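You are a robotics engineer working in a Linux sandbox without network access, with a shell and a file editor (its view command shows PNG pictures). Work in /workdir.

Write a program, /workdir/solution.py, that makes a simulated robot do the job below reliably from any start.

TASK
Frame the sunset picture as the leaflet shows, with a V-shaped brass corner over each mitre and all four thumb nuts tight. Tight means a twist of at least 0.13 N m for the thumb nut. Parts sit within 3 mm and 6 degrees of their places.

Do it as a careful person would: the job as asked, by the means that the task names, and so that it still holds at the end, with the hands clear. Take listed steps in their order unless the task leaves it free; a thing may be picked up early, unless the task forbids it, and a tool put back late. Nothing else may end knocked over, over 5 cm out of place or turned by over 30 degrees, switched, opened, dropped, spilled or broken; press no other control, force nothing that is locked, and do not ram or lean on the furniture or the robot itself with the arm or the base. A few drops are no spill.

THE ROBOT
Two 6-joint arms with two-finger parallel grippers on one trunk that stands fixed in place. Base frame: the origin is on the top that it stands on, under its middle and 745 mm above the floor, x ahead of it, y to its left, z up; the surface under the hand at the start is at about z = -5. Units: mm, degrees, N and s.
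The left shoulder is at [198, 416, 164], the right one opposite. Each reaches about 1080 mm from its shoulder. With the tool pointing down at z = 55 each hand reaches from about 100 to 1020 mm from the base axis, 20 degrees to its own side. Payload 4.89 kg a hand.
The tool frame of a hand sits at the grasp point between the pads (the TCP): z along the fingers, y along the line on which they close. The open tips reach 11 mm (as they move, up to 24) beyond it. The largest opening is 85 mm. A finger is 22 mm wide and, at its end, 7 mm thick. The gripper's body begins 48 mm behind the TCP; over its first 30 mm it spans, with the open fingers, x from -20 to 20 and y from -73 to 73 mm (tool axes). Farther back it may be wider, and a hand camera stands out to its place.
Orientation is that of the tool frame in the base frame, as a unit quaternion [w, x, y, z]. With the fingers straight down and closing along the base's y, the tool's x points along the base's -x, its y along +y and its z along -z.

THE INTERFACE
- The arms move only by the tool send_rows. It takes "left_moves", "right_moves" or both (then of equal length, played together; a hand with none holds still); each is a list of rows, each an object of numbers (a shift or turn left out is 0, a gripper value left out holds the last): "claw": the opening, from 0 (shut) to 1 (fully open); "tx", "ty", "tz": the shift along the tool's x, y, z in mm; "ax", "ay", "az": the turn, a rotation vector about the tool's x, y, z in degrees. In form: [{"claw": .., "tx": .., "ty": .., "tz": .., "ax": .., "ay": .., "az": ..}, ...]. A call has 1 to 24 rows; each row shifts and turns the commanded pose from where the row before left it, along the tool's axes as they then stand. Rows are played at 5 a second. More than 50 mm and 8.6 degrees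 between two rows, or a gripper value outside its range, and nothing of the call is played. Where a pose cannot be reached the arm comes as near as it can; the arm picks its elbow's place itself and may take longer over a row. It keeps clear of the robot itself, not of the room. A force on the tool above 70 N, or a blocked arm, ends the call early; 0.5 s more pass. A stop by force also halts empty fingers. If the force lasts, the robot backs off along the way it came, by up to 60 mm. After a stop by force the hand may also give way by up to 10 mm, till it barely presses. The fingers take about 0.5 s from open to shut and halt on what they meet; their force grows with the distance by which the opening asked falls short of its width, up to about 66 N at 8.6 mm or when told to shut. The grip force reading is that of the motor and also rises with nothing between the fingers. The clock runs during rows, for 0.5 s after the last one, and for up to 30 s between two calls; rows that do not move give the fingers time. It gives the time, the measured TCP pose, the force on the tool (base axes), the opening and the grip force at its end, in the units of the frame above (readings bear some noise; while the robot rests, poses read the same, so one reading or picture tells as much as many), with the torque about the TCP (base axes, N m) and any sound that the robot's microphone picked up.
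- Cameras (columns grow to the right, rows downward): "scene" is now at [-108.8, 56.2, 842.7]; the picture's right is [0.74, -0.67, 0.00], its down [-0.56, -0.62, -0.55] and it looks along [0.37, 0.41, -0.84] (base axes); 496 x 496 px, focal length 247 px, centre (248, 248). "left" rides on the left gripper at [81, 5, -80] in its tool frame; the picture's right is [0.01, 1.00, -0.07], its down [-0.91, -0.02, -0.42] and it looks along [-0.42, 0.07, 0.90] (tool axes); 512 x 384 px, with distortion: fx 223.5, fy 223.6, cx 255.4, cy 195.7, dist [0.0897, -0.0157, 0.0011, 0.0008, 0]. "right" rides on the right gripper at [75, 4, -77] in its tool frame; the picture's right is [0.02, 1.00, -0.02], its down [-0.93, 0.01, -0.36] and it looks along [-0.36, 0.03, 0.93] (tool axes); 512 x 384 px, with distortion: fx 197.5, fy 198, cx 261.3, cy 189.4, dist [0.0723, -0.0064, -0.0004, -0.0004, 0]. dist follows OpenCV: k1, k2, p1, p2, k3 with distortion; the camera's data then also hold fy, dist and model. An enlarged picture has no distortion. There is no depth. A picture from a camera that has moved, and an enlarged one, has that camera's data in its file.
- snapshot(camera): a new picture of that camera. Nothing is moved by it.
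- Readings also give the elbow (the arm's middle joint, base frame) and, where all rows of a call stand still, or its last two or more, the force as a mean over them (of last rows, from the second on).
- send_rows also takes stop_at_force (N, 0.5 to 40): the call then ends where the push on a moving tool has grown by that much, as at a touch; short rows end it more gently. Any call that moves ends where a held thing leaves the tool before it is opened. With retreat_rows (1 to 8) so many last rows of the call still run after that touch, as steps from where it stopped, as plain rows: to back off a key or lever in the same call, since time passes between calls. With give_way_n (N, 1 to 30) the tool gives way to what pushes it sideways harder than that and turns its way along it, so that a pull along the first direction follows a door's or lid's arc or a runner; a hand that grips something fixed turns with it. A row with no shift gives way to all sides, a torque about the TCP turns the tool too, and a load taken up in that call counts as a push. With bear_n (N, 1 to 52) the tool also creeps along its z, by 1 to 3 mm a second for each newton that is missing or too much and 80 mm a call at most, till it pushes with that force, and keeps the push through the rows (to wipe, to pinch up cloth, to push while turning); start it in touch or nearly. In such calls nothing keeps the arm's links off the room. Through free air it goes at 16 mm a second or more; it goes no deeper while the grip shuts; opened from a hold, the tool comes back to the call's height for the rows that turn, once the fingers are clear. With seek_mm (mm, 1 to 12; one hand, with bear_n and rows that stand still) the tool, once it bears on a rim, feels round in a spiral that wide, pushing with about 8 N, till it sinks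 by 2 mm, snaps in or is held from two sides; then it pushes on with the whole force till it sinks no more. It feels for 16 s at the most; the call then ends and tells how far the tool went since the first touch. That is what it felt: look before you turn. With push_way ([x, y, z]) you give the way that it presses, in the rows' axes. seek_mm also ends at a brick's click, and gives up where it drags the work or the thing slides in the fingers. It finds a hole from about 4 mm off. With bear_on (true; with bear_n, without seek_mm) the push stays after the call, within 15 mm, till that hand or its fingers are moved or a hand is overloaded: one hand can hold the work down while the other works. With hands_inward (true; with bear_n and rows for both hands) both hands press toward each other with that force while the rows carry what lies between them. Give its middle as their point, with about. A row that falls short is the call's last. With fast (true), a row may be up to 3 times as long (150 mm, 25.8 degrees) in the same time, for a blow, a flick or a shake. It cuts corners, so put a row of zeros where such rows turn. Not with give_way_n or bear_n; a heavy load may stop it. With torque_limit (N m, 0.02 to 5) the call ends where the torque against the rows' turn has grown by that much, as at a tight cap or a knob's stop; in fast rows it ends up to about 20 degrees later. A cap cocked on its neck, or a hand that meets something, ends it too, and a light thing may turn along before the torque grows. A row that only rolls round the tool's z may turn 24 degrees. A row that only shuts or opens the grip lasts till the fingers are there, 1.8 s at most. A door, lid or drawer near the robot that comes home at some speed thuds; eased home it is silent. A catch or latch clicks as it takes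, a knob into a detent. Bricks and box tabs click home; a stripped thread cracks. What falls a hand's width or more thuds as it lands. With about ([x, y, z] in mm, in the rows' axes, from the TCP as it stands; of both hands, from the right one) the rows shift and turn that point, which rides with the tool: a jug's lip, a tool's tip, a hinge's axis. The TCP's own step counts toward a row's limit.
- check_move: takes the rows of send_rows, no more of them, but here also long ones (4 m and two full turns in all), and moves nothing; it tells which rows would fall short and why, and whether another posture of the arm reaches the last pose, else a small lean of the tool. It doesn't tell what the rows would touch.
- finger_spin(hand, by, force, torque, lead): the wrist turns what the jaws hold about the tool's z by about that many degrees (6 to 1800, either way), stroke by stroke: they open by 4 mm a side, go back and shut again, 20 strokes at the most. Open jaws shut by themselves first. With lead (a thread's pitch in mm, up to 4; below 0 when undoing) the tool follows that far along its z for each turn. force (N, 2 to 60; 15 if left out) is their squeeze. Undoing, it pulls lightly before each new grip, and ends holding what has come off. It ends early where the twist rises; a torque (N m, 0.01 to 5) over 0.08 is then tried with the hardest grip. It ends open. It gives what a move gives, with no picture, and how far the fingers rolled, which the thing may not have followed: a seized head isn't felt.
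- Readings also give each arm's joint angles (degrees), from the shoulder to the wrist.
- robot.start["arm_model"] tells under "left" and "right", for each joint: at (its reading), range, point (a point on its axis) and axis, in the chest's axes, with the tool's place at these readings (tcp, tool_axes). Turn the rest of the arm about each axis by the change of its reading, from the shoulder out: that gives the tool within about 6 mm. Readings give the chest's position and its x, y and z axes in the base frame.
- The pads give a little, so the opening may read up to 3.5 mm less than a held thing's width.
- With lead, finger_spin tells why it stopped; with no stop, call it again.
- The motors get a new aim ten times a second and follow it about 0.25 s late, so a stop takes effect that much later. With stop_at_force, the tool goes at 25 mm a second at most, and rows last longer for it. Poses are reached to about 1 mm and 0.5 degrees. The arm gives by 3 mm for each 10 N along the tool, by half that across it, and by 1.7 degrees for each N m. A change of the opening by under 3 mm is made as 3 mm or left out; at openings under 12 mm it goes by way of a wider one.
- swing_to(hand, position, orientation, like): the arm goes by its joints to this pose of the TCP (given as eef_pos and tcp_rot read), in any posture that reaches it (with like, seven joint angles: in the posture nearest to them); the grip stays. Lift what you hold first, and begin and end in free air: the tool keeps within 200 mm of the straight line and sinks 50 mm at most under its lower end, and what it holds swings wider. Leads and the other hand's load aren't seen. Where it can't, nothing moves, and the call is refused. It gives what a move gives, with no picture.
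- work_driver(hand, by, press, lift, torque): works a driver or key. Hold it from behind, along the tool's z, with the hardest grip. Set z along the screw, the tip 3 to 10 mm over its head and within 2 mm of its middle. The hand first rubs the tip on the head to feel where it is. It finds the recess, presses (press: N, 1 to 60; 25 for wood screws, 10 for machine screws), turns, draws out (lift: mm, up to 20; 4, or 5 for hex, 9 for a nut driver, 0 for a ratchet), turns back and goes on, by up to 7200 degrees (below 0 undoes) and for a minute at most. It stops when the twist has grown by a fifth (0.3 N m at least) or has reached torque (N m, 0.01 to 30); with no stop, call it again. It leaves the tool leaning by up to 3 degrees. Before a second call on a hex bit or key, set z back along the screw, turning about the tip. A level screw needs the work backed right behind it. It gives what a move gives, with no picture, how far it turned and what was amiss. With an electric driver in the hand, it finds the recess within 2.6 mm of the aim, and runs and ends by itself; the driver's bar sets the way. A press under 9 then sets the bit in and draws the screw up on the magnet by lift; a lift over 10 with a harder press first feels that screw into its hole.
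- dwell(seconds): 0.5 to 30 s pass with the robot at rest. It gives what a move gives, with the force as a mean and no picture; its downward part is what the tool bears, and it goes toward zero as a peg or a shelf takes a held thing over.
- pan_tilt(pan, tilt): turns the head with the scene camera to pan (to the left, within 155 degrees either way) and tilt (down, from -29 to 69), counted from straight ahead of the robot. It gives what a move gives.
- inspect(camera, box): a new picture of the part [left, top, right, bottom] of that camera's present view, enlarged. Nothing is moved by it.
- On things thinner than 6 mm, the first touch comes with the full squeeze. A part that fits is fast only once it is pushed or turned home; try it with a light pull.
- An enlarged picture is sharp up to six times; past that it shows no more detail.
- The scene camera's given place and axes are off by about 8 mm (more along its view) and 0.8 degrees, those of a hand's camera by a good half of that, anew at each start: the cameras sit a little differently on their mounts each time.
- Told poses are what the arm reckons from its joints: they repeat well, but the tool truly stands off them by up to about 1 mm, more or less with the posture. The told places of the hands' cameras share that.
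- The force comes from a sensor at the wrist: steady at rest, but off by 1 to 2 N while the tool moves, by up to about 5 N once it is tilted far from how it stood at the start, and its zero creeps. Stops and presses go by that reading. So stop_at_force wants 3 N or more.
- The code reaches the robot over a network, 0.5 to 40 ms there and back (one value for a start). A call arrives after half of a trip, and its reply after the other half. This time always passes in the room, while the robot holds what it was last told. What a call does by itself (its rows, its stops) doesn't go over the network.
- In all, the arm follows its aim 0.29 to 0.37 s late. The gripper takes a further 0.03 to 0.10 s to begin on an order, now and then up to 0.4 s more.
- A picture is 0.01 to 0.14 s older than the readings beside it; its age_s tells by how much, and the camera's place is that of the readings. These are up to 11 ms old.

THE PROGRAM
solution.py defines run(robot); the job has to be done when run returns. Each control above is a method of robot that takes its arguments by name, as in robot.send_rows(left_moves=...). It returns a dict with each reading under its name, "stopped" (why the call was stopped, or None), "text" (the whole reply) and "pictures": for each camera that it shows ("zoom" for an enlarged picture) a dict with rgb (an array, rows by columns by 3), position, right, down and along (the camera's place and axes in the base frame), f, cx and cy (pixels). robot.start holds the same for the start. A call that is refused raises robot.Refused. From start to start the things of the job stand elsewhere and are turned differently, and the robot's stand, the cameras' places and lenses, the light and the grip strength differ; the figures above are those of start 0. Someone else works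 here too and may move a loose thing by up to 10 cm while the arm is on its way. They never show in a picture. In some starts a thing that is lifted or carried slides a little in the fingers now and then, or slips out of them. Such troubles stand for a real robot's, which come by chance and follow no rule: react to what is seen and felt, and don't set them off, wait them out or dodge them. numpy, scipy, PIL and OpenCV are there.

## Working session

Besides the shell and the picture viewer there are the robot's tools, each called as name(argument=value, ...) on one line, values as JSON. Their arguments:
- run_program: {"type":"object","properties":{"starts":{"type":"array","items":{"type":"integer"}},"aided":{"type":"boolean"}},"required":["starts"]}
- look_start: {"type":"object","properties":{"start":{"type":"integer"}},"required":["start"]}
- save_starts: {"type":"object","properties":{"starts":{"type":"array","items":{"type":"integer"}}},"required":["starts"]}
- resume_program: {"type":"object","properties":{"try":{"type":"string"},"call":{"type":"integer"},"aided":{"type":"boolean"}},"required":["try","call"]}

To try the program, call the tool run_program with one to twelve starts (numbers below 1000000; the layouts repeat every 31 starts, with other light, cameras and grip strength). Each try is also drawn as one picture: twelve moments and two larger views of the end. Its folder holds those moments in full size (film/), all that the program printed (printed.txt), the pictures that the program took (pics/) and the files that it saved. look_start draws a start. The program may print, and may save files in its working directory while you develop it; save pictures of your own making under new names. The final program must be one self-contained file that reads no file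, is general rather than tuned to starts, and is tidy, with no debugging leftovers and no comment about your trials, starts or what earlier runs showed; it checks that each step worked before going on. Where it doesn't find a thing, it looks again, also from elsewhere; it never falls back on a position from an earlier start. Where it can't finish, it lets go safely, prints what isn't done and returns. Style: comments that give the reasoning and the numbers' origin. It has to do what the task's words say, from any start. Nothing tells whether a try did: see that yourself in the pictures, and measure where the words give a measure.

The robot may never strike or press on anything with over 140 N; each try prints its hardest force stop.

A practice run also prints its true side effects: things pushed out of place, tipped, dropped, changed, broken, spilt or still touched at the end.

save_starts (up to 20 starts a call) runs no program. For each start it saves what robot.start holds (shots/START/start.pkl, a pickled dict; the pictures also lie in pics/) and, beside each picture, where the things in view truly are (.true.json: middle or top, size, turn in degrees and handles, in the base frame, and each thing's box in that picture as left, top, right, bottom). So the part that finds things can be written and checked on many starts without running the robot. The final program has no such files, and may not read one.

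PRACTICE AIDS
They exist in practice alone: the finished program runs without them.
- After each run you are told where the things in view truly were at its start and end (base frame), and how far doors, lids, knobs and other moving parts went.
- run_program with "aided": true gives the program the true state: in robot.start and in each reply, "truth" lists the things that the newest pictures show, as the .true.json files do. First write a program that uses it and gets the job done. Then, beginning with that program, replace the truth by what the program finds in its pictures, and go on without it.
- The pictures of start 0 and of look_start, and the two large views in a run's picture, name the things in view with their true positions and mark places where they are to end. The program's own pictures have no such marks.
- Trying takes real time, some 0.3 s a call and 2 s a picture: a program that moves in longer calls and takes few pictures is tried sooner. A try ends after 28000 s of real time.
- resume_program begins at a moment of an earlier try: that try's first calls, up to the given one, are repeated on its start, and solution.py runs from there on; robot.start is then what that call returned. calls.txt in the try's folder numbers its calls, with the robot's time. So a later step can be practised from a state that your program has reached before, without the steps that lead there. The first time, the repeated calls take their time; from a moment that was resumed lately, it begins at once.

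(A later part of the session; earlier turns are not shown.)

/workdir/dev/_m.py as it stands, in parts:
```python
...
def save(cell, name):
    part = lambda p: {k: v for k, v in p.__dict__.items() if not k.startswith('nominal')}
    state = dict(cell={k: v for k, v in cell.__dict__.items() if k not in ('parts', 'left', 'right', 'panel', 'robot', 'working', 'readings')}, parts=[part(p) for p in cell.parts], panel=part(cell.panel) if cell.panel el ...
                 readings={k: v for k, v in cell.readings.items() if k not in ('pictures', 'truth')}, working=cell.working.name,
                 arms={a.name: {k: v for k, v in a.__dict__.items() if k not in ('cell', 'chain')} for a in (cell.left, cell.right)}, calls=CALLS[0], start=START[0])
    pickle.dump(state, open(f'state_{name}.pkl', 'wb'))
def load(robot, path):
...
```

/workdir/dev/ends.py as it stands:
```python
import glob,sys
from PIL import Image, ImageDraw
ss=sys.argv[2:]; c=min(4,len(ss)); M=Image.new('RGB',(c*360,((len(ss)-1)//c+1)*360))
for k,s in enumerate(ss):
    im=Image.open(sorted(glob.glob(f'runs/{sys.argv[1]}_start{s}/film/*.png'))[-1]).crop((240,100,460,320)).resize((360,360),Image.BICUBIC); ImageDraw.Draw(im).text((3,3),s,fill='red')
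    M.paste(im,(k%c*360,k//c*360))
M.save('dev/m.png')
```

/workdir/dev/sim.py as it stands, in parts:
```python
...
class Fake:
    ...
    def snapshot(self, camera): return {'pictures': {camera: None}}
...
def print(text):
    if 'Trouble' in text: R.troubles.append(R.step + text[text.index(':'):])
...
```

View /workdir/dev/m.png

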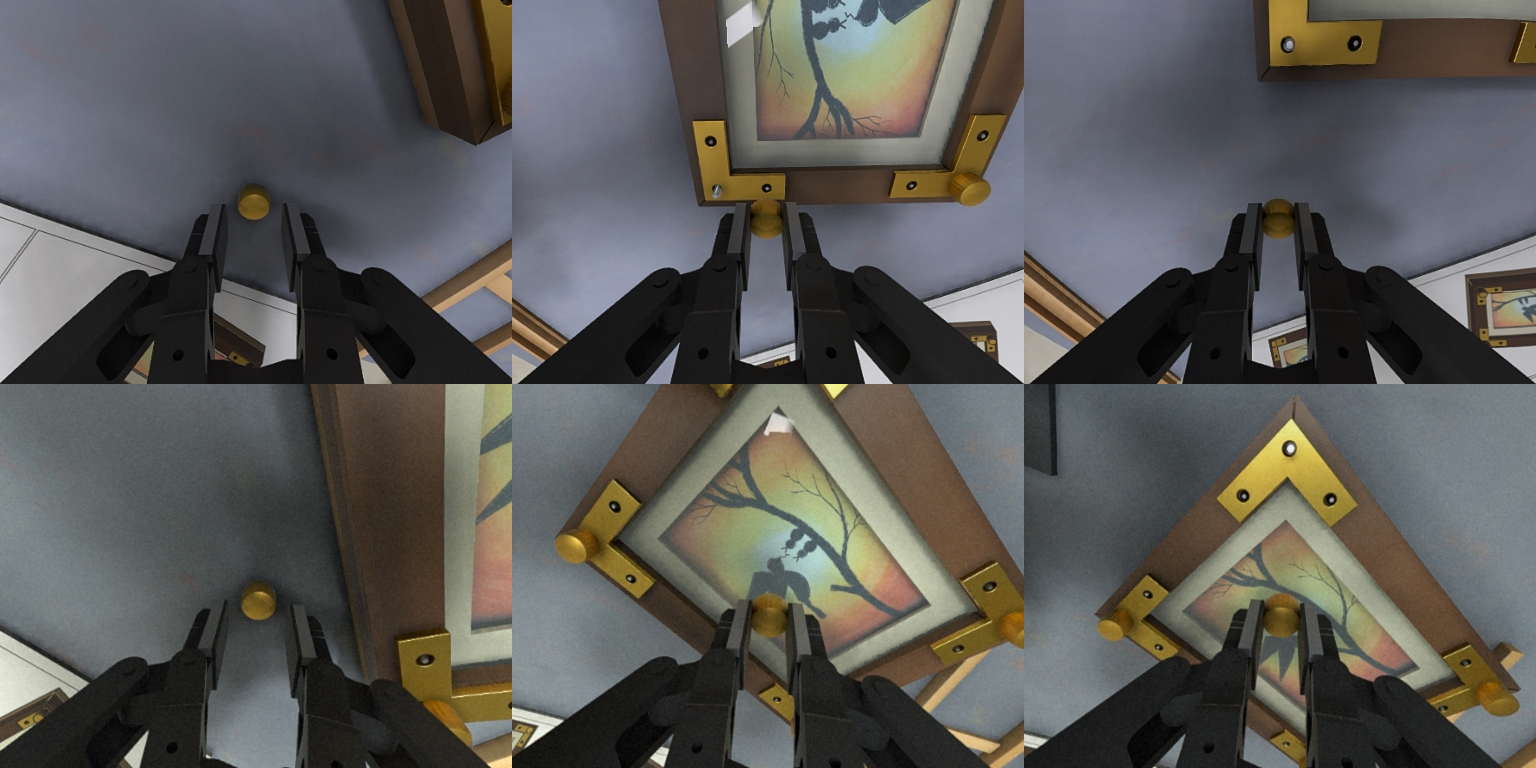

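run_program(starts=[478,479,480,489,502])

```text
start 478: the program ran to its end; ended at 1703 s after 1024 calls; force stops 1, the hardest at 70 N; side effects: none; picture: runs/071_start478/film.png
truly, at the start (base frame, mm): frame back panel middle [292.0, 380.0, 16.0], turned -93.0 degrees; sunset picture middle [312.0, 823.0, 72.0], turned -1.0 degrees; black spacer middle [312.0, 699.0, 6.0], turned -89.0 degrees; cream window mount middle [491.0, 662.0, 5.0], turned -105.0 degrees; long frame rail middle [330.0, 191.0, 3.0], turned 2.0 degrees; short frame rail middle [32.0, 218.0, 3.0], turned 81.0 degrees; long frame rail middle [353.0, 133.0, 3.0], turned 177.0 degrees; short frame rail middle [306.0, 90.0, 3.0], turned -6.0 degrees; brass corner middle [112.0, -9.0, 7.0], turned -94.0 degrees; brass corner middle [188.0, -10.0, 7.0], turned -93.0 degrees; brass corner middle [261.0, -9.0, 7.0], turned 66.0 degrees; brass corner middle [347.0, -10.0, 7.0], turned 63.0 degrees; thumb nut middle [476.0, 495.0, -1.0], turned -54.0 degrees; thumb nut middle [423.0, 462.0, -1.0], turned 115.0 degrees; thumb nut middle [486.0, 333.0, -1.0], turned 174.0 degrees; thumb nut middle [434.0, 320.0, -1.0], turned 54.0 degrees
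truly, at the end (base frame, mm): frame back panel middle [339.0, 350.0, 16.0], turned -117.0 degrees; sunset picture middle [338.0, 350.0, 7.0], turned -117.0 degrees; cream window mount middle [339.0, 349.0, 15.0], turned 64.0 degrees; clear pane middle [339.0, 349.0, 18.0], turned 63.0 degrees; long frame rail middle [267.0, 386.0, 16.0], turned -117.0 degrees; short frame rail middle [291.0, 256.0, 16.0], turned -27.0 degrees; long frame rail middle [411.0, 313.0, 16.0], turned 63.0 degrees; short frame rail middle [386.0, 443.0, 16.0], turned 154.0 degrees; brass corner middle [323.0, 452.0, 29.0], turned -117.0 degrees; brass corner middle [430.0, 398.0, 29.0], turned 153.0 degrees; brass corner middle [247.0, 301.0, 29.0], turned -26.0 degrees; brass corner middle [354.0, 247.0, 29.0], turned 63.0 degrees; thumb nut middle [315.0, 475.0, 38.0], turned -37.0 degrees
Done: finding the kit.
Done: measuring the right camera.
Done: the picture.
Done: finding the pane.
Done: the spacer.
Done: the window mount.
Done: the pane.
Done: a long rail.
Done: a long rail.
Done: a short rail.
Done: a short rail.
Done: bringing the studs within reach.
Done: a brass corner.
Done: a brass corner.
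Done: a brass corner.
Done: a brass corner.
Done: a thumb nut.
Done: a thumb nut.
Trouble with a thumb nut: the left hand has met something.
Trouble with a thumb nut: the left arm: stopped in row 7 (left hand): the force on the tool passed its limit at 70 N (the readings are from after the stop); the commanded pose is now the measured one.
Trouble with a thumb nut: the nut is not where it seemed to be.
Done: a thumb nut.
Done: a thumb nut.
Done: taking the hands clear.

start 479: the program ran to its end; ended at 1320 s after 878 calls; force stops 0; side effects: none; picture: runs/071_start479/film.png
truly, at the start (base frame, mm): frame back panel middle [327.0, 63.0, 16.0], turned -91.0 degrees; sunset picture middle [283.0, 469.0, 75.0], turned 4.0 degrees; black spacer middle [312.0, 315.0, 4.0], turned -89.0 degrees; cream window mount middle [518.0, 335.0, 3.0], turned -74.0 degrees; long frame rail middle [212.0, -280.0, 2.0], turned 172.0 degrees; short frame rail middle [50.0, -198.0, 2.0], turned 99.0 degrees; long frame rail middle [402.0, -175.0, 2.0], turned -164.0 degrees; short frame rail middle [275.0, -102.0, 2.0], turned 175.0 degrees; brass corner middle [324.0, -414.0, 4.0], turned 121.0 degrees; brass corner middle [413.0, -388.0, 4.0], turned 96.0 degrees; brass corner middle [489.0, -372.0, 4.0], turned 105.0 degrees; brass corner middle [575.0, -350.0, 4.0], turned -71.0 degrees; thumb nut middle [480.0, 15.0, -2.0], turned 59.0 degrees; thumb nut middle [471.0, 135.0, -2.0], turned -23.0 degrees; thumb nut middle [467.0, -83.0, -2.0], turned -70.0 degrees; light switch rocker middle [697.0, 357.0, 443.0], turned to 7.0 degrees (shut -7.0, open 7.0)
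truly, at the end (base frame, mm): frame back panel middle [327.0, 62.0, 16.0], turned -92.0 degrees; sunset picture middle [327.0, 62.0, 6.0], turned 88.0 degrees; cream window mount middle [328.0, 61.0, 14.0], turned -92.0 degrees; clear pane middle [328.0, 62.0, 18.0], turned -92.0 degrees; long frame rail middle [413.0, 59.0, 16.0], turned 88.0 degrees; short frame rail middle [331.0, 173.0, 16.0], turned 179.0 degrees; long frame rail middle [242.0, 64.0, 16.0], turned -92.0 degrees; short frame rail middle [324.0, -50.0, 16.0], turned -2.0 degrees; brass corner middle [261.0, -27.0, 30.0], turned -2.0 degrees; brass corner middle [266.0, 154.0, 30.0], turned -92.0 degrees; brass corner middle [393.0, 150.0, 30.0], turned 178.0 degrees; brass corner middle [388.0, -30.0, 30.0], turned 89.0 degrees; thumb nut middle [412.0, 168.0, 39.0], turned -160.0 degrees; thumb nut middle [249.0, 172.0, 39.0], turned -173.0 degrees; thumb nut middle [242.0, -44.0, 39.0], turned 128.0 degrees; thumb nut middle [406.0, -49.0, 39.0], turned 4.0 degrees
truly, parts that move: light switch rocker turns from -7 (shut) to 7 (open) degrees: 7 at the start, 7 to 7 on the way, 7 at the end
Done: finding the kit.
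Done: measuring the right camera.
Done: the picture.
Done: finding the pane.
Done: the spacer.
Done: the window mount.
Done: the pane.
Done: a long rail.
Done: a long rail.
Done: a short rail.
Done: a short rail.
Done: bringing the studs within reach.
Done: a brass corner.
Done: a brass corner.
Done: a brass corner.
Done: a brass corner.
Trouble with a thumb nut: the nut has moved.
Done: a thumb nut.
Done: a thumb nut.
Trouble with a thumb nut: the nut has moved.
Done: a thumb nut.
Done: a thumb nut.
Done: taking the hands clear.

start 480: the program ran to its end; ended at 2307 s after 1675 calls; force stops 0; side effects: none; picture: runs/071_start480/film.png
truly, at the start (base frame, mm): frame back panel middle [317.0, 143.0, 13.0], turned -10.0 degrees; sunset picture middle [392.0, 504.0, 66.0], turned -6.0 degrees; black spacer middle [282.0, 388.0, 2.0], turned -96.0 degrees; cream window mount middle [460.0, 370.0, 3.0], turned -102.0 degrees; long frame rail middle [553.0, -280.0, 0.0], turned 7.0 degrees; short frame rail middle [225.0, -162.0, 0.0], turned -4.0 degrees; long frame rail middle [330.0, -205.0, 0.0], turned -171.0 degrees; short frame rail middle [202.0, -6.0, 0.0], turned 6.0 degrees; brass corner middle [282.0, -330.0, 3.0], turned -96.0 degrees; brass corner middle [364.0, -345.0, 3.0], turned -118.0 degrees; brass corner middle [451.0, -358.0, 3.0], turned -93.0 degrees; brass corner middle [533.0, -363.0, 3.0], turned 108.0 degrees; thumb nut middle [469.0, 215.0, -4.0], turned -119.0 degrees; thumb nut middle [474.0, 25.0, -4.0], turned -13.0 degrees; thumb nut middle [386.0, -55.0, -4.0], turned -34.0 degrees; thumb nut middle [486.0, -10.0, -4.0], turned 125.0 degrees
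truly, at the end (base frame, mm): frame back panel middle [316.0, 144.0, 13.0], turned -10.0 degrees; sunset picture middle [315.0, 144.0, 4.0], turned 170.0 degrees; cream window mount middle [316.0, 144.0, 12.0], turned -10.0 degrees; clear pane middle [316.0, 144.0, 14.0], turned -10.0 degrees; long frame rail middle [302.0, 69.0, 13.0], turned -10.0 degrees; short frame rail middle [217.0, 161.0, 13.0], turned -100.0 degrees; long frame rail middle [329.0, 219.0, 13.0], turned 170.0 degrees; short frame rail middle [414.0, 126.0, 13.0], turned 80.0 degrees; brass corner middle [384.0, 74.0, 25.0], turned 81.0 degrees; brass corner middle [226.0, 102.0, 25.0], turned -10.0 degrees; brass corner middle [247.0, 214.0, 25.0], turned -100.0 degrees; brass corner middle [404.0, 185.0, 25.0], turned 170.0 degrees; thumb nut middle [208.0, 89.0, 33.0], turned 135.0 degrees; thumb nut middle [234.0, 233.0, 33.0], turned -175.0 degrees; thumb nut middle [398.0, 55.0, 33.0], turned -111.0 degrees
Done: finding the kit.
Done: measuring the right camera.
Done: the picture.
Done: finding the pane.
Done: the spacer.
Done: the window mount.
Done: the pane.
Done: a long rail.
Done: a long rail.
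Done: a short rail.
Done: a short rail.
Done: bringing the studs within reach.
Done: a brass corner.
Done: a brass corner.
Done: a brass corner.
Done: a brass corner.
Done: a thumb nut.
Done: a thumb nut.
Trouble with a thumb nut: the left arm: stopped in row 13 (left hand): the held thing left the tool; the commanded pose is now the measured one.
Trouble with a thumb nut: the nut is not where it seemed to be.
Done: a thumb nut.
Trouble with a thumb nut: the nut has moved.
Trouble with a thumb nut: the nut has moved.
Done: a thumb nut.
Done: taking the hands clear.

start 489: the program ran to its end; ended at 1373 s after 884 calls; force stops 0; side effects: none; picture: runs/071_start489/film.png
truly, at the start (base frame, mm): frame back panel middle [304.0, 164.0, 26.0], turned -85.0 degrees; sunset picture middle [285.0, 586.0, 87.0], turned 4.0 degrees; black spacer middle [234.0, 440.0, 9.0], turned -89.0 degrees; cream window mount middle [422.0, 441.0, 13.0], turned -88.0 degrees; long frame rail middle [337.0, 1.0, 12.0], turned 2.0 degrees; short frame rail middle [290.0, -116.0, 12.0], turned -3.0 degrees; long frame rail middle [352.0, -43.0, 12.0], turned 3.0 degrees; short frame rail middle [511.0, -136.0, 12.0], turned -180.0 degrees; brass corner middle [387.0, -226.0, 15.0], turned -106.0 degrees; brass corner middle [464.0, -226.0, 15.0], turned 73.0 degrees; brass corner middle [543.0, -237.0, 15.0], turned -89.0 degrees; brass corner middle [612.0, -240.0, 15.0], turned 57.0 degrees; thumb nut middle [447.0, 290.0, 7.0], turned -67.0 degrees; thumb nut middle [479.0, 89.0, 7.0], turned -120.0 degrees; thumb nut middle [503.0, 34.0, 7.0], turned 71.0 degrees; framing leaflet middle [633.0, 114.0, 128.0], turned -85.0 degrees
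truly, at the end (base frame, mm): frame back panel middle [304.0, 163.0, 26.0], turned -85.0 degrees; sunset picture middle [303.0, 164.0, 16.0], turned -85.0 degrees; cream window mount middle [304.0, 163.0, 25.0], turned -85.0 degrees; clear pane middle [303.0, 164.0, 28.0], turned -85.0 degrees; long frame rail middle [216.0, 156.0, 26.0], turned -85.0 degrees; short frame rail middle [313.0, 50.0, 26.0], turned 5.0 degrees; long frame rail middle [391.0, 170.0, 26.0], turned 95.0 degrees; short frame rail middle [295.0, 277.0, 26.0], turned -175.0 degrees; brass corner middle [231.0, 250.0, 40.0], turned -85.0 degrees; brass corner middle [246.0, 66.0, 40.0], turned 4.0 degrees; brass corner middle [376.0, 77.0, 40.0], turned 95.0 degrees; brass corner middle [361.0, 261.0, 40.0], turned -175.0 degrees; thumb nut middle [396.0, 60.0, 49.0], turned 49.0 degrees; thumb nut middle [378.0, 280.0, 49.0], turned 27.0 degrees; thumb nut middle [211.0, 267.0, 49.0], turned -144.0 degrees; thumb nut middle [229.0, 46.0, 49.0], turned -55.0 degrees
Done: finding the kit.
Done: measuring the right camera.
Done: the picture.
Done: finding the pane.
Trouble with the spacer: the spacer is not where it seemed to be.
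Done: the spacer.
Done: the window mount.
Done: the pane.
Done: a long rail.
Done: a long rail.
Done: a short rail.
Done: a short rail.
Done: bringing the studs within reach.
Done: a brass corner.
Done: a brass corner.
Done: a brass corner.
Done: a brass corner.
Done: a thumb nut.
Done: a thumb nut.
Done: a thumb nut.
Done: a thumb nut.
Done: taking the hands clear.

start 502: the program ran to its end; ended at 1380 s after 870 calls; force stops 0; side effects: none; picture: runs/071_start502/film.png
truly, at the start (base frame, mm): frame back panel middle [264.0, 324.0, 20.0], turned -82.0 degrees; sunset picture middle [283.0, 695.0, 73.0], turned 3.0 degrees; black spacer middle [227.0, 564.0, 11.0], turned -88.0 degrees; cream window mount middle [399.0, 559.0, 10.0], turned -76.0 degrees; clear pane middle [281.0, 737.0, 73.0], turned 3.0 degrees; long frame rail middle [258.0, 133.0, 7.0], turned -2.0 degrees; short frame rail middle [320.0, -71.0, 7.0], turned -172.0 degrees; long frame rail middle [288.0, 25.0, 7.0], turned 11.0 degrees; short frame rail middle [119.0, -31.0, 7.0], turned 117.0 degrees; brass corner middle [231.0, -138.0, 11.0], turned -89.0 degrees; brass corner middle [318.0, -137.0, 11.0], turned -83.0 degrees; brass corner middle [401.0, -134.0, 11.0], turned -84.0 degrees; brass corner middle [484.0, -135.0, 11.0], turned 80.0 degrees; thumb nut middle [455.0, 201.0, 4.0], turned -111.0 degrees; thumb nut middle [483.0, 35.0, 4.0], turned -179.0 degrees; thumb nut middle [595.0, -86.0, 4.0], turned -91.0 degrees
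truly, at the end (base frame, mm): frame back panel middle [341.0, 262.0, 20.0], turned -110.0 degrees; sunset picture middle [341.0, 262.0, 11.0], turned -110.0 degrees; cream window mount middle [340.0, 262.0, 19.0], turned -110.0 degrees; clear pane middle [340.0, 262.0, 21.0], turned -111.0 degrees; long frame rail middle [411.0, 235.0, 20.0], turned 69.0 degrees; short frame rail middle [306.0, 170.0, 20.0], turned -21.0 degrees; long frame rail middle [270.0, 289.0, 20.0], turned -110.0 degrees; short frame rail middle [375.0, 355.0, 20.0], turned 160.0 degrees; brass corner middle [315.0, 356.0, 32.0], turned -111.0 degrees; brass corner middle [422.0, 316.0, 32.0], turned 159.0 degrees; brass corner middle [260.0, 206.0, 32.0], turned -21.0 degrees; brass corner middle [366.0, 168.0, 32.0], turned 70.0 degrees; thumb nut middle [375.0, 147.0, 40.0], turned -108.0 degrees; thumb nut middle [239.0, 197.0, 40.0], turned 124.0 degrees
truly, parts that move: light switch rocker turns from -7 (shut) to 7 (open) degrees: 7 at the start, 7 to 7 on the way, 7 at the end
Done: finding the kit.
Done: measuring the right camera.
Done: the picture.
Done: finding the pane.
Done: the spacer.
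Done: the window mount.
Done: the pane.
Done: a long rail.
Done: a long rail.
Done: a short rail.
Done: a short rail.
Done: bringing the studs within reach.
Done: a brass corner.
Done: a brass corner.
Done: a brass corner.
Trouble with a brass corner: the corner is not where it seemed to be.
Done: a brass corner.
Done: a thumb nut.
Done: a thumb nut.
Done: a thumb nut.
Done: a thumb nut.
Done: taking the hands clear.
```

```bash
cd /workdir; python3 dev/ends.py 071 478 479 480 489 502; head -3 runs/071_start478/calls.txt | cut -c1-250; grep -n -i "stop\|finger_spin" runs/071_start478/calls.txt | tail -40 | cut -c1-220
```

```text
1 1.4 s send_rows
2 3.8 s send_rows
3 3.8 s snapshot
```

View /workdir/dev/m.png

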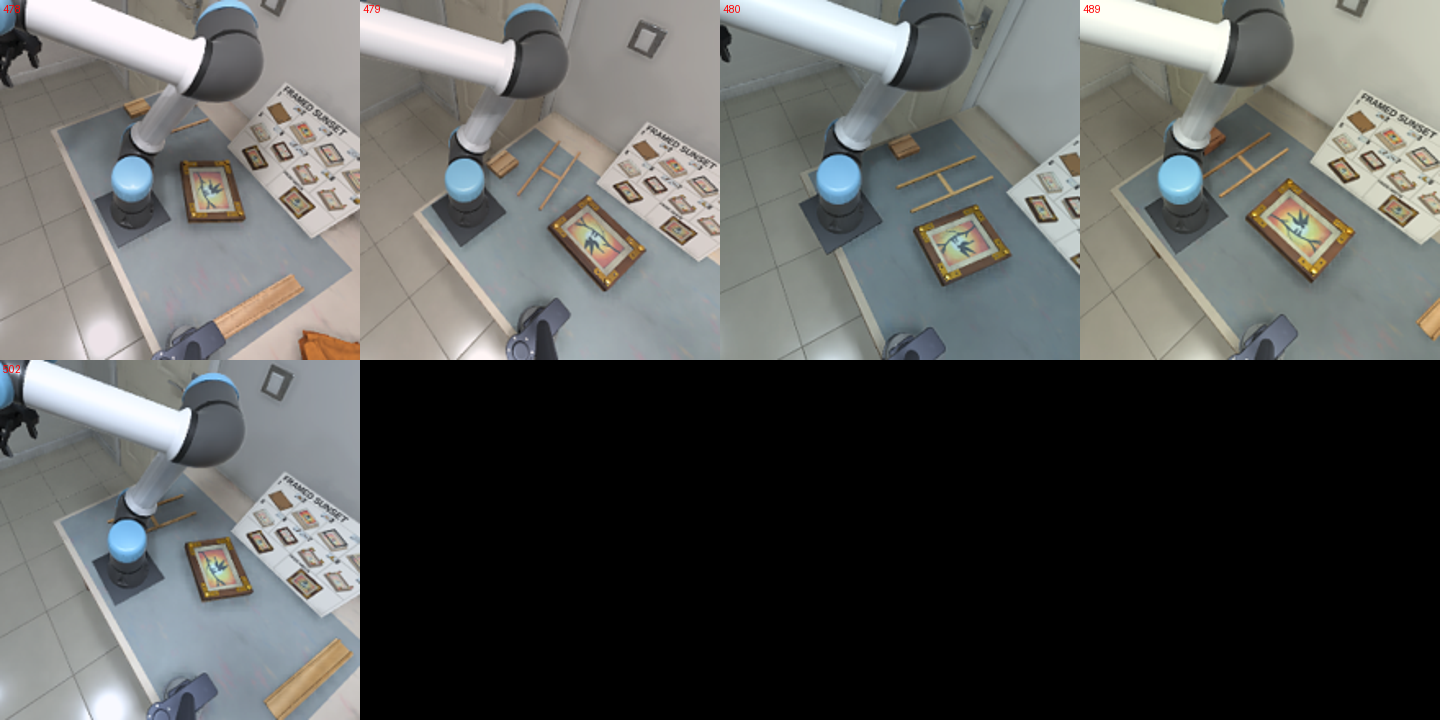

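```bash
cd /workdir && awk '$1>780' runs/071_start478/calls.txt | awk '{printf "%s:%s%s ", $1, int($2), ($4=="send_rows"?"":"("substr($4,1,4)")")}'; echo; ls runs/071_start478/film; python3 - <<'E'
import glob
from PIL import Image, ImageDraw
n=lambda f:int(f.split('/')[-1].split('_')[0])
fs=[f for f in sorted(glob.glob('runs/071_start478/pics/*.png'),key=n) if n(f)>790 and 'zoom' not in f]
print([n(f) for f in fs])
fs=fs[:36]+fs[-6:] if len(fs)>42 else fs
M=Image.new('RGB',(7*256,6*192))
for k,f in enumerate(fs):
    im=Image.open(f).convert('RGB').resize((256,192)); ImageDraw.Draw(im).text((3,3),str(n(f)),fill=(255,0,0)); M.paste(im,(256*(k%7),192*(k//7)))
M.save('dev/m.png')
E
```

```text
781:1297 782:1298 783:1298(snap) 784:1299 785:1300 786:1300(snap) 787:1306 788:1307 789:1314 790:1318 791:1319 792:1320 793:1320(snap) 794:1321 795:1322 796:1322(snap) 797:1324(insp) 798:1326 799:1327 800:1327(snap) 801:1329 802:1330 803:1330(snap) 804:1333 805:1337 806:1338 807:1339 808:1340 809:1342 810:1345 811:1348 812:1349 813:1350 814:1352 815:1354 816:1359 817:1360 818:1360(snap) 819:1361 820:1362 821:1362(snap) 822:1364(insp) 823:1366 824:1367 825:1367(snap) 826:1367(insp) 827:1368 828:1369 829:1369(snap) 830:1369(insp) 831:1371 832:1372 833:1374 834:1379 835:1380 836:1380(snap) 837:1380(insp) 838:1382 839:1382 840:1382(snap) 841:1382(insp) 842:1382(insp) 843:1384 844:1385 845:1386 846:1387 847:1389 848:1390 849:1392 850:1394 851:1395 852:1398 853:1400 854:1403 855:1403 856:1407 857:1408 858:1411 859:1412 860:1415 861:1417 862:1420 863:1421 864:1424 865:1425 866:1428 867:1429 868:1433 869:1434 870:1437 871:1438 872:1442 873:1443 874:1445 875:1447 876:1450 877:1452 878:1455 879:1456 880:1459 881:1460 882:1463 883:1464 884:1467 885:1468 886:1471 887:1472 888:1476 889:1477 890:1480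 891:1481 892:1484 893:1485 894:1488 895:1489 896:1491 897:1492 898:1494 899:1495 900:1496 901:1496 902:1497 903:1498 904:1499 905:1500 906:1501 907:1502 908:1503 909:1504 910:1506 911:1507 912:1508 913:1509 914:1510 915:1511 916:1512 917:1513 918:1514 919:1515 920:1516 921:1517 922:1518 923:1519 924:1526 925:1530 926:1530 927:1530(snap) 928:1539 929:1545 930:1547 931:1547 932:1553 933:1554 934:1555 935:1555(snap) 936:1555(insp) 937:1560 938:1561 939:1561(snap) 940:1561(insp) 941:1562 942:1563 943:1563(snap) 944:1563(insp) 945:1564 946:1565 947:1567 948:1573 949:1577 950:1577 951:1577(snap) 952:1578(insp) 953:1580 954:1580 955:1580(snap) 956:1580(insp) 957:1580(insp) 958:1583 959:1583 960:1585 961:1586 962:1588 963:1589 964:1592 965:1593 966:1594 967:1599 968:1600 969:1603 970:1604 971:1609 972:1610 973:1613 974:1615 975:1619 976:1620 977:1623 978:1625 979:1629 980:1630 981:1634 982:1635 983:1639 984:1640 985:1644 986:1645 987:1649 988:1650 989:1654 990:1655 991:1659 992:1660 993:1664 994:1665 995:1668 996:1669 997:1672 998:1673 999:1674 1000:1675 1001:1675 1002:1676 1003:1678 1004:1679 1005:1680 1006:1681 1007:1682 1008:1683 1009:1684 1010:1685 1011:1686 1012:1687 1013:1688 1014:1689 1015:1690 1016:1691 1017:1692 1018:1693 1019:1694 1020:1695 1021:1696 1022:1697 1023:1701 1024:1702 
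00_0s.png
01_32s.png
02_95s.png
03_176s.png
04_278s.png
05_388s.png
06_597s.png
07_834s.png
08_1031s.png
09_1210s.png
10_1492s.png
11_1703s.png
[792, 795, 801, 804, 810, 813, 817, 820, 823, 826, 829, 832, 837, 840, 847, 850, 854, 857, 873, 876, 880, 884, 891, 895, 984, 992, 996, 1000, 1009, 1013]
```

View /workdir/dev/m.png

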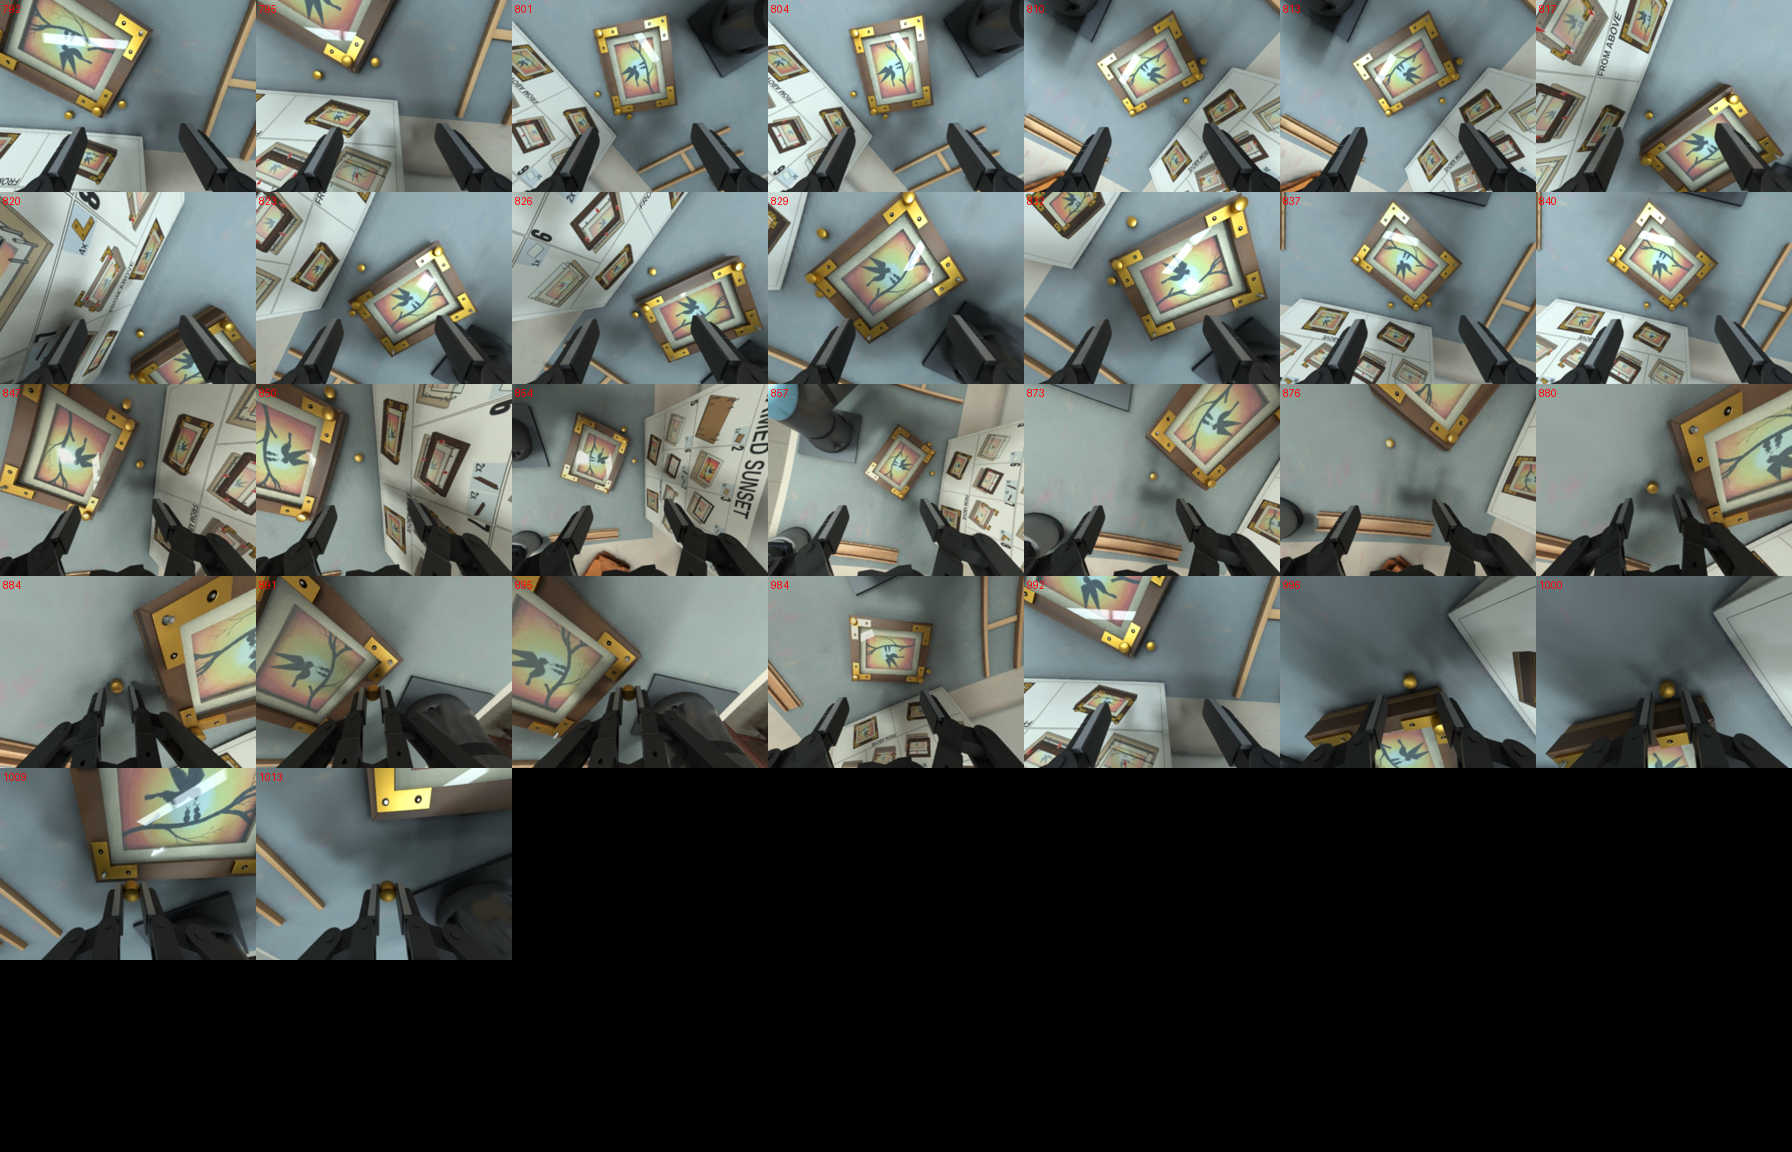

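```bash
cd /workdir && python3 - <<'E'
import glob,json
n=lambda f:int(f.split('/')[-1].split('_')[0])
fs=[f for f in sorted(glob.glob('runs/071_start478/pics/*.png'),key=n) if n(f)>0]
cs=[l.split() for l in open('runs/071_start478/calls.txt')]
ps=[c for c in cs if c[3] in('snapshot','inspect')]
print(len(fs),len(ps))
for f,c in zip(fs[::-1],ps[::-1]):
    if 780<n(f)<822: print(f.split('/')[-1],c,json.load(open(f[:-3]+'json'))['position'],json.load(open(f[:-3]+'json'))['along'])
print(' '.join(f'{c[0]}:{c[1]}{"" if c[3]=="send_rows" else c[3][:4]}' for c in cs[735:770]))
E
grep -n "has met something" -B22 -A6 src/*.py | cut -d- -f3- | cut -c1-130; sed -n 84,135p src/e_cell.py
```

```text
208 208
820_left.png ['766', '1277.3', 's', 'snapshot'] [581.0, 177.2, 238.6] [-0.0679, 0.2101, -0.9754]
817_left.png ['763', '1275.3', 's', 'snapshot'] [498.9, 214.0, 239.1] [-0.0725, 0.2114, -0.9747]
813_left.png ['760', '1267.3', 's', 'snapshot'] [337.3, 366.2, 336.1] [0.1005, -0.1923, -0.9762]
810_left.png ['757', '1264.9', 's', 'snapshot'] [337.3, 366.2, 336.1] [0.1005, -0.1923, -0.9762]
804_left.png ['751', '1254.0', 's', 'snapshot'] [325.1, 340.3, 334.3] [0.1499, 0.1659, -0.9747]
801_left.png ['748', '1251.7', 's', 'snapshot'] [325.0, 340.3, 334.3] [0.1498, 0.1659, -0.9747]
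795_left.png ['742', '1243.6', 's', 'snapshot'] [453.9, 470.3, 239.3] [0.221, -0.0051, -0.9753]
792_left.png ['739', '1241.5', 's', 'snapshot'] [364.4, 459.9, 238.7] [0.2211, -0.0049, -0.9752]
789_left.png ['736', '1239.4', 's', 'snapshot'] [409.0, 465.5, 238.3] [0.2216, -0.0051, -0.9751]
786_left.png ['733', '1234.7', 's', 'snapshot'] [327.2, 359.9, 335.3] [0.203, -0.0792, -0.976]
736:1239.4snap 737:1240.7 738:1241.5 739:1241.5snap 740:1242.8 741:1243.6 742:1243.6snap 743:1246.2 744:1247.4 745:1248.5 746:1250.9 747:1251.7 748:1251.7snap 749:1253.2 750:1254.0 751:1254.0snap 752:1258.4 753:1259.6 754:1260.6 755:1264.1 756:1264.9 757:1264.9snap 758:1266.5 759:1267.3 760:1267.3snap 761:1274.4 762:1275.2 763:1275.3snap 764:1276.5 765:1277.3 766:1277.3snap 767:1281.1 768:1281.9 769:1281.9snap 770:1283.2
            return np.array([self.clearance(arm, joints, load), to_leaflet])

        wanted, ways = np.min([(20, 35), gaps(arm.joints) - 2, gaps(last) - 2], axis=0), []
        for height, radii, straight in WAYS:
            path = self.way(arm, goal, max(height, self.carry), straight, radii)
            if path is None:
                continue
            steps = [a + share * (b - a) for a, b in zip(path, path[1:]) for share in (1 / 3, 2 / 3, 1)]
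            least = np.min([wanted, *map(gaps, steps)], axis=0)
            if np.all(least >= np.min([2 * wanted, wanted, (3, 8)], axis=0)):
                ways.append((np.sum((least - wanted) * [1, 0.3]), [*map(arm.chain.forward, path[1:-1]), goal]))
            if np.all(least >= wanted):
                break
        if not ways:
            raise NoWay(f'the {arm.name} arm finds no clear way to {goal[:3, 3].round()}')
        poses = max(ways, key=lambda way: way[0])[1]
        if arm.held:  # start and stop gently with a part in the hand
            poses = [between(arm.aim, poses[0], 0.3), *poses[:-1], between(([arm.aim] + poses)[-2], goal, 0.7), goal]
        start = arm.aim
        try:
            arm.play(poses, opening)
            if np.linalg.norm(arm.force) > 15:
src/e_cell.py:215:                raise Blocked(f'the {arm.name} hand has met something')
        except Blocked:  # back off along the way, or every new way would start in the same touch
            reached = np.argmin([sum(apart(arm.pose, pose)) for pose in poses])
            arm.play([start, *poses][reached::-1][:3])
            raise
        if max(apart(arm.aim, goal)) > 1:
            arm.line(goal)
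    # Clearance

    def leaflet_distance(self, points):
        if self.leaflet is None:
            return np.full(len(points), 999.0)
        x, y, z = np.moveaxis(apply(inverse(self.leaflet), points), -1, 0)
        slope = np.radians(LEAFLET_SLOPE)
        wedge = np.maximum.reduce([np.cos(slope) * z - np.sin(slope) * x, np.abs(y) - self.leaflet_half, z - 285])
        return np.minimum(wedge, 185 - x)  # the wall is just behind its top

    def room_distance(self, points):
        """How far points are from the leaflet, the wall behind it, the head's stand and the sheets in the rack."""
        centres, radii = (np.array(column) for column in zip(*POLE))
        distance = np.min(np.linalg.norm(points[:, None] - centres, axis=2) - radii, axis=1)
        distance = np.minimum(distance, self.leaflet_distance(points))
        if self.leaflet is not None and self.slot is None:
            distance = np.minimum(distance, box_distance(apply(inverse(self.leaflet), points), *RACK_ZONE))
        for part in self.loose(*UPRIGHT):  # thickened, so that no way passes through between two of its steps
            distance = np.minimum(distance, part.distance(points) - 15) if part.stands else distance
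        return distance

    def room_clearance(self, arm, joints):
        """The rack may stand close to the base, which turns on the spot and so needs no margin."""
        return np.min((self.room_distance(arm.chain.spheres(joints)) - arm.chain.radii)[arm.chain.swings])

    def clearance(self, arm, joints, load=NOTHING, parked=False):
        """The least room that the arm, and what it holds, has to the room and to the other arm (once it is parked)."""
        centres, radii, link = arm.chain.spheres(joints), arm.chain.radii, arm.chain.link
        other = self.other(arm)
        theirs = other.chain.spheres(other.parking if parked else other.joints)
        points = apply(arm.chain.forward(joints), np.r_[load, [[0, 0, 15]]])
        least = np.where(link < 5, 50, 0.7 * radii)  # check_move has the arms meet at these gaps; 50 is safe for all

        def gap(a, a_radii, b, b_radii):
            return np.min(np.linalg.norm(a[:, None] - b, axis=2) - np.reshape(a_radii, (-1, 1)) - b_radii)

        safe, bare = (gap(centres, radii + margin, theirs, other.chain.radii) for margin in (50, least))
        return min(self.room_clearance(arm, joints), np.min(self.room_distance(points)) + 10, max(safe, bare / 4),
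                   np.min((centres[:, 2] - radii)[(link > 0) & (link < 5)]) - self.table - 55,
                   gap(centres[link == 5], radii[link == 5], centres[link < 2], radii[link < 2]),
                   gap(points, 12, centres[link < 3], radii[link < 3]), gap(points, 0, theirs, other.chain.radii),
                   *(4 * np.abs(joints - stop).max() - 12 for stop in arm.barred))

    def ease(self, arm, poses, load=NOTHING):
        """How comfortable a run of poses is: its least clearance in mm or slack in thirds of a degree; 30 is plenty."""
        joints, least = arm.chain.solve(poses[0]), 30.0
        for pose in poses:
            joints = None if joints is None else arm.chain.follow(pose, joints)
            if joints is None:
                return -99.0
            least = min(least, self.clearance(arm, joints, load, parked=True), 3 * arm.chain.slack(joints))
        return least
```

```bash
cd /workdir; cat > solution.py <<'E'
def run(robot):
    print(robot.start.get('text'))
    robot.snapshot(camera='scene')
    robot.snapshot(camera='left')
    robot.pan_tilt(pan=20, tilt=45)
    robot.snapshot(camera='scene')
E
```

```text
(no output)
```

resume_program(try="071_start478", call=743)

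```text
start 478: the program ran to its end; ended at 1248 s after 4 calls; force stops 0; side effects: fr leaflet is still touched; picture: runs/072_start478/film.png
truly, at the start (base frame, mm): frame back panel middle [292.0, 380.0, 16.0], turned -93.0 degrees; sunset picture middle [312.0, 823.0, 72.0], turned -1.0 degrees; black spacer middle [312.0, 699.0, 6.0], turned -89.0 degrees; cream window mount middle [491.0, 662.0, 5.0], turned -105.0 degrees; long frame rail middle [330.0, 191.0, 3.0], turned 2.0 degrees; short frame rail middle [32.0, 218.0, 3.0], turned 81.0 degrees; long frame rail middle [353.0, 133.0, 3.0], turned 177.0 degrees; short frame rail middle [306.0, 90.0, 3.0], turned -6.0 degrees; brass corner middle [112.0, -9.0, 7.0], turned -94.0 degrees; brass corner middle [188.0, -10.0, 7.0], turned -93.0 degrees; brass corner middle [261.0, -9.0, 7.0], turned 66.0 degrees; brass corner middle [347.0, -10.0, 7.0], turned 63.0 degrees; thumb nut middle [476.0, 495.0, -1.0], turned -54.0 degrees; thumb nut middle [423.0, 462.0, -1.0], turned 115.0 degrees; thumb nut middle [486.0, 333.0, -1.0], turned 174.0 degrees; thumb nut middle [434.0, 320.0, -1.0], turned 54.0 degrees
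truly, at the end (base frame, mm): frame back panel middle [339.0, 350.0, 16.0], turned -117.0 degrees; sunset picture middle [339.0, 350.0, 7.0], turned -117.0 degrees; cream window mount middle [339.0, 349.0, 15.0], turned 64.0 degrees; clear pane middle [339.0, 350.0, 18.0], turned 63.0 degrees; long frame rail middle [267.0, 386.0, 16.0], turned -116.0 degrees; short frame rail middle [292.0, 257.0, 16.0], turned -27.0 degrees; long frame rail middle [411.0, 313.0, 16.0], turned 63.0 degrees; brass corner middle [248.0, 301.0, 29.0], turned -26.0 degrees; brass corner middle [354.0, 248.0, 29.0], turned 63.0 degrees; thumb nut middle [486.0, 333.0, -1.0], turned 174.0 degrees; framing leaflet middle [634.0, 262.0, 132.0], turned -91.0 degrees; corner rest middle [238.0, -13.0, -2.0], turned -93.0 degrees
time: 1246.2
left_eef_pos: [588.3, 188.6, 150.8]
left_tcp_rot: [-0.102, 0.202, 0.974, 0.028]
left_force: [-10.7, 4.3, 10.4]
left_wrist_torque: [0.54, -0.3, 0.47]
left_opening: 85.6
left_grip_force: 2.8
left_joint angles: [11.6, 21.3, 0.0, 91.6, 101.2, 93.2, -11.5]
left_elbow: [210.0, 382.0, 559.9]
right_eef_pos: [-105.4, -705.9, 429.3]
right_tcp_rot: [0.002, 0.866, 0.501, 0.0]
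right_force: [-1.0, 0.8, -1.0]
right_wrist_torque: [-0.1, -0.14, 0.03]
right_opening: 85.2
right_grip_force: 0.1
right_joint angles: [-144.2, -23.9, 0.0, 96.2, 72.4, 89.8, -24.3]
right_elbow: [203.8, -324.9, 552.9]
left joints allow a turn about the tool's z of: [160.0, -180.0]
chest position: [-0.0, -0.2, 164.2]
chest axes: [[1.0, -0.0001, 0.0002], [0.0001, 1.0, 0.0001], [-0.0002, -0.0001, 1.0]]
head pan, tilt: [61.0, 55.1]
```

```bash
cd /workdir && cp old/final_v4.py solution.py; ls runs | tail -2; ls runs/072*/pics
```

```text
071_start502
072_start478
798_scene.json
798_scene.png
799_left.json
799_left.png
801_scene.json
801_scene.png
```

```bash
cd /workdir && python3 - <<'E'
from PIL import Image
M=Image.new('RGB',(1504,1000))
x=0
for f in ('798_scene','799_left','801_scene'):
    im=Image.open(f'runs/072_start478/pics/{f}.png').convert('RGB'); M.paste(im,(x,0)); x+=im.width
import glob
n=lambda f:int(f.split('/')[-1].split('_')[0])
fs=sorted(glob.glob('runs/071_start478/pics/*.png'),key=n)[3:11]
print(fs)
for k,f in enumerate(fs): M.paste(Image.open(f).convert('RGB').resize((333,250)),(333*(k%4),500+250*(k//4)))
M.save('dev/m.png')
E
sed -n 1,62p src/g_survey.py; grep -n "leaflet" src/d_parts.py src/a_head.py | cut -c1-200; ls dev | tr '\n' ' '; grep -ln "measure_leaflet" dev/*.py
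```

```text
['runs/071_start478/pics/003_scene.png', 'runs/071_start478/pics/006_left.png', 'runs/071_start478/pics/010_left.png', 'runs/071_start478/pics/017_left.png', 'runs/071_start478/pics/020_left.png', 'runs/071_start478/pics/024_left.png', 'runs/071_start478/pics/027_left.png', 'runs/071_start478/pics/031_left.png']

# ---------------------------------------------------------------------------------------------------------------------
# Looking round, and measuring the panel and the hand cameras against each other

def find_leaflet(cell):
    """Finds the leaflet roughly, from high up and close to the left arm's base, where nothing can be in the way."""
    arm = cell.left
    for each in (cell.left, cell.right):
        cell.draw_in(each)
    pictures = [Picture(cell.call('snapshot', camera='scene')['pictures']['scene'], hidden=cell.arm_bodies())]
    for azimuth in np.array([20, -35]) - 10 * cell.attempt:
        cell.travel(arm, lying(*arm.chain.base[:2], PARKED[1], azimuth) @ shift(x=PARKED[0]) @ turn('y', -15) @ DOWN)
        pictures.append(cell.look(arm))
        pictures[-1].hidden = cell.arm_bodies(arm)
    cell.leaflet = leaflet_place(cell, pictures)
    cell.choose_parking()


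def survey(cell):
    """Pictures of the whole mat from a row of places 420 mm up. Each survey takes another row, to see behind things."""
    x, aside = ((-230, 0), (-370, 90), (-200, -70))[cell.surveys % 3]
    cell.surveys += 1
    pictures, yaw = [], yaw_of(cell.leaflet)
    for y in range(-380, 600, 235):
        point = apply(cell.leaflet, [x, y + aside, 0])
        arm = cell.handiest(point)
        cell.change_to(arm)
        heading = cell.heading(arm, point)  # the picture's long side goes across the mat; far places are seen aslant
        pictures += cell.view(arm, point, 420, directions_of((yaw + 90, yaw - 90), (10, -8))
                              + directions_of((heading, heading + 180, yaw + 90, yaw - 90), (0, -12, 25, -25, -35)))
    return pictures + [cell.overview(point)]


def find_bare_panel(cell, pictures):
    """The panel at the size that it seems to have. The mount is nearly as large, but the mat shows through it."""
    mat, panels = bare_mat(cell, pictures, None, 5), []
    for cell.scale in np.linspace(*SCALES, 7):
        for mark, pose in candidates(cell, pictures, 'panel')[:3]:
            middle = ground_grid(pose, np.arange(-70, 71, 10.0), np.arange(-45, 46, 10.0)).reshape(-1, 3)
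            panels.append((mark * (1 - mat.at(middle).mean()), Part('panel', pose, cell.scale)))
    if not panels or best_first(panels)[0][0] < 0.15 / (1 + cell.attempt):
        raise Trouble('the back panel is not in sight')
    log('panels', [(round(float(m), 2), round(float(p.scale), 2), *np.int_(p.pose[:2, 3]).tolist()) for m, p in best_first(panels)[:8]])
    return best_first(panels)[0][1]


def get_ready(cell):
    """Finds leaflet and panel, calibrates the left camera, and notes where the parts are."""
    if cell.leaflet is None:
        find_leaflet(cell)
    pictures = survey(cell)
    measure_leaflet(cell, pictures, 12)  # the camera's and the table's told places are good to about that
    cell.panel = find_bare_panel(cell, pictures)
    cell.scale = cell.panel.scale
    calibrate(cell, cell.left)
    for picture in pictures[:-1]:  # the last one is the head's
        picture.pose = picture.told @ motion(cell.left.camera_error)
    measure_leaflet(cell, pictures, 2)
    take_stock(cell, pictures)
    if cell.attempt < 3 and clear_of_base(cell, cell.panel):
        find_panel_again(cell, cell.working)

src/a_head.py:1:"""Frames the sunset picture as the leaflet shows it.
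src/a_head.py:3:The leaflet's order: picture (face up), spacer, window mount and pane between the back panel's pins, the four rails
_m.py aim.pkl aim.py aim2.py aimdata.py b.sh ba.py ba2.py bi.sh cal0.pkl cal1.pkl cards.pkl close_pics.pkl dat.py devlib.py drops.py ed.py ends.py ev.py final.py fits.py geo.py geo2.py held.pkl inj2.py inject.py lay.py leaf.pkl leaf_12.npy leaf_13.npy leaf_15.npy leaf_19.npy leaf_20.npy leaf_21.npy leaf_22.npy leaf_26.npy leaf_27.npy leaf_28.npy leaf_8.npy lg.sh lib0.py m.png m0.png m1.png m1.py m2.png m2.py m3.png m3.py mkthings.py mm.py mont.py mp.py o1.txt o2.txt off.py p.sh p5.py p6.py p7.py p8.py pp.py probe1.py r68.pkl sheets.pkl show.py showdata.py sil.py sim.py simall.sh slides.py slips.py stray.pkl strips.pkl swing.py t1.py t10.py t100.py t11.py t12.py t120.py t121.py t122.py t123.py t123_0.pkl t123_1.pkl t124.py t125.py t126.py t127.py t128.py t2.py t20.py t21.py t22.py t23.py t24.py t25.py t26.py t27.py t28.py t29.py t3.py t30.py t31.py t32.py t33.py t34.py t35.py t36.py t37.py t4.py t40.py t40b.py t41.py t42.py t43.py t44.py t45.py t46.py t47.py t48.py t49.py t4b.py t5.py t50.py t51.py t52.py t53.py t54.py t55.py t6.py t60.py t61.py t62.py t63.py t64.py t65.py t66.py t67.py t68.py t69.py t7.py t70.py t71.py t72.py t73.py t74.py t75.py t76.py t77.py t8.py t9.py t90.py t91.py t92.py t93.py t94.py t95.py t96.py t97.py t98.py t99.py tab.py tab.txt tail.py things_0.pkl things_10.pkl things_11.pkl things_13.pkl things_21.pkl things_23.pkl things_24.pkl things_25.pkl things_29.pkl things_30.pkl things_6.pkl things_8.pkl tones.pkl tr.py two.sh upright.pkl upright2.pkl v0.py why.py x27.npy dev/sim.py
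```

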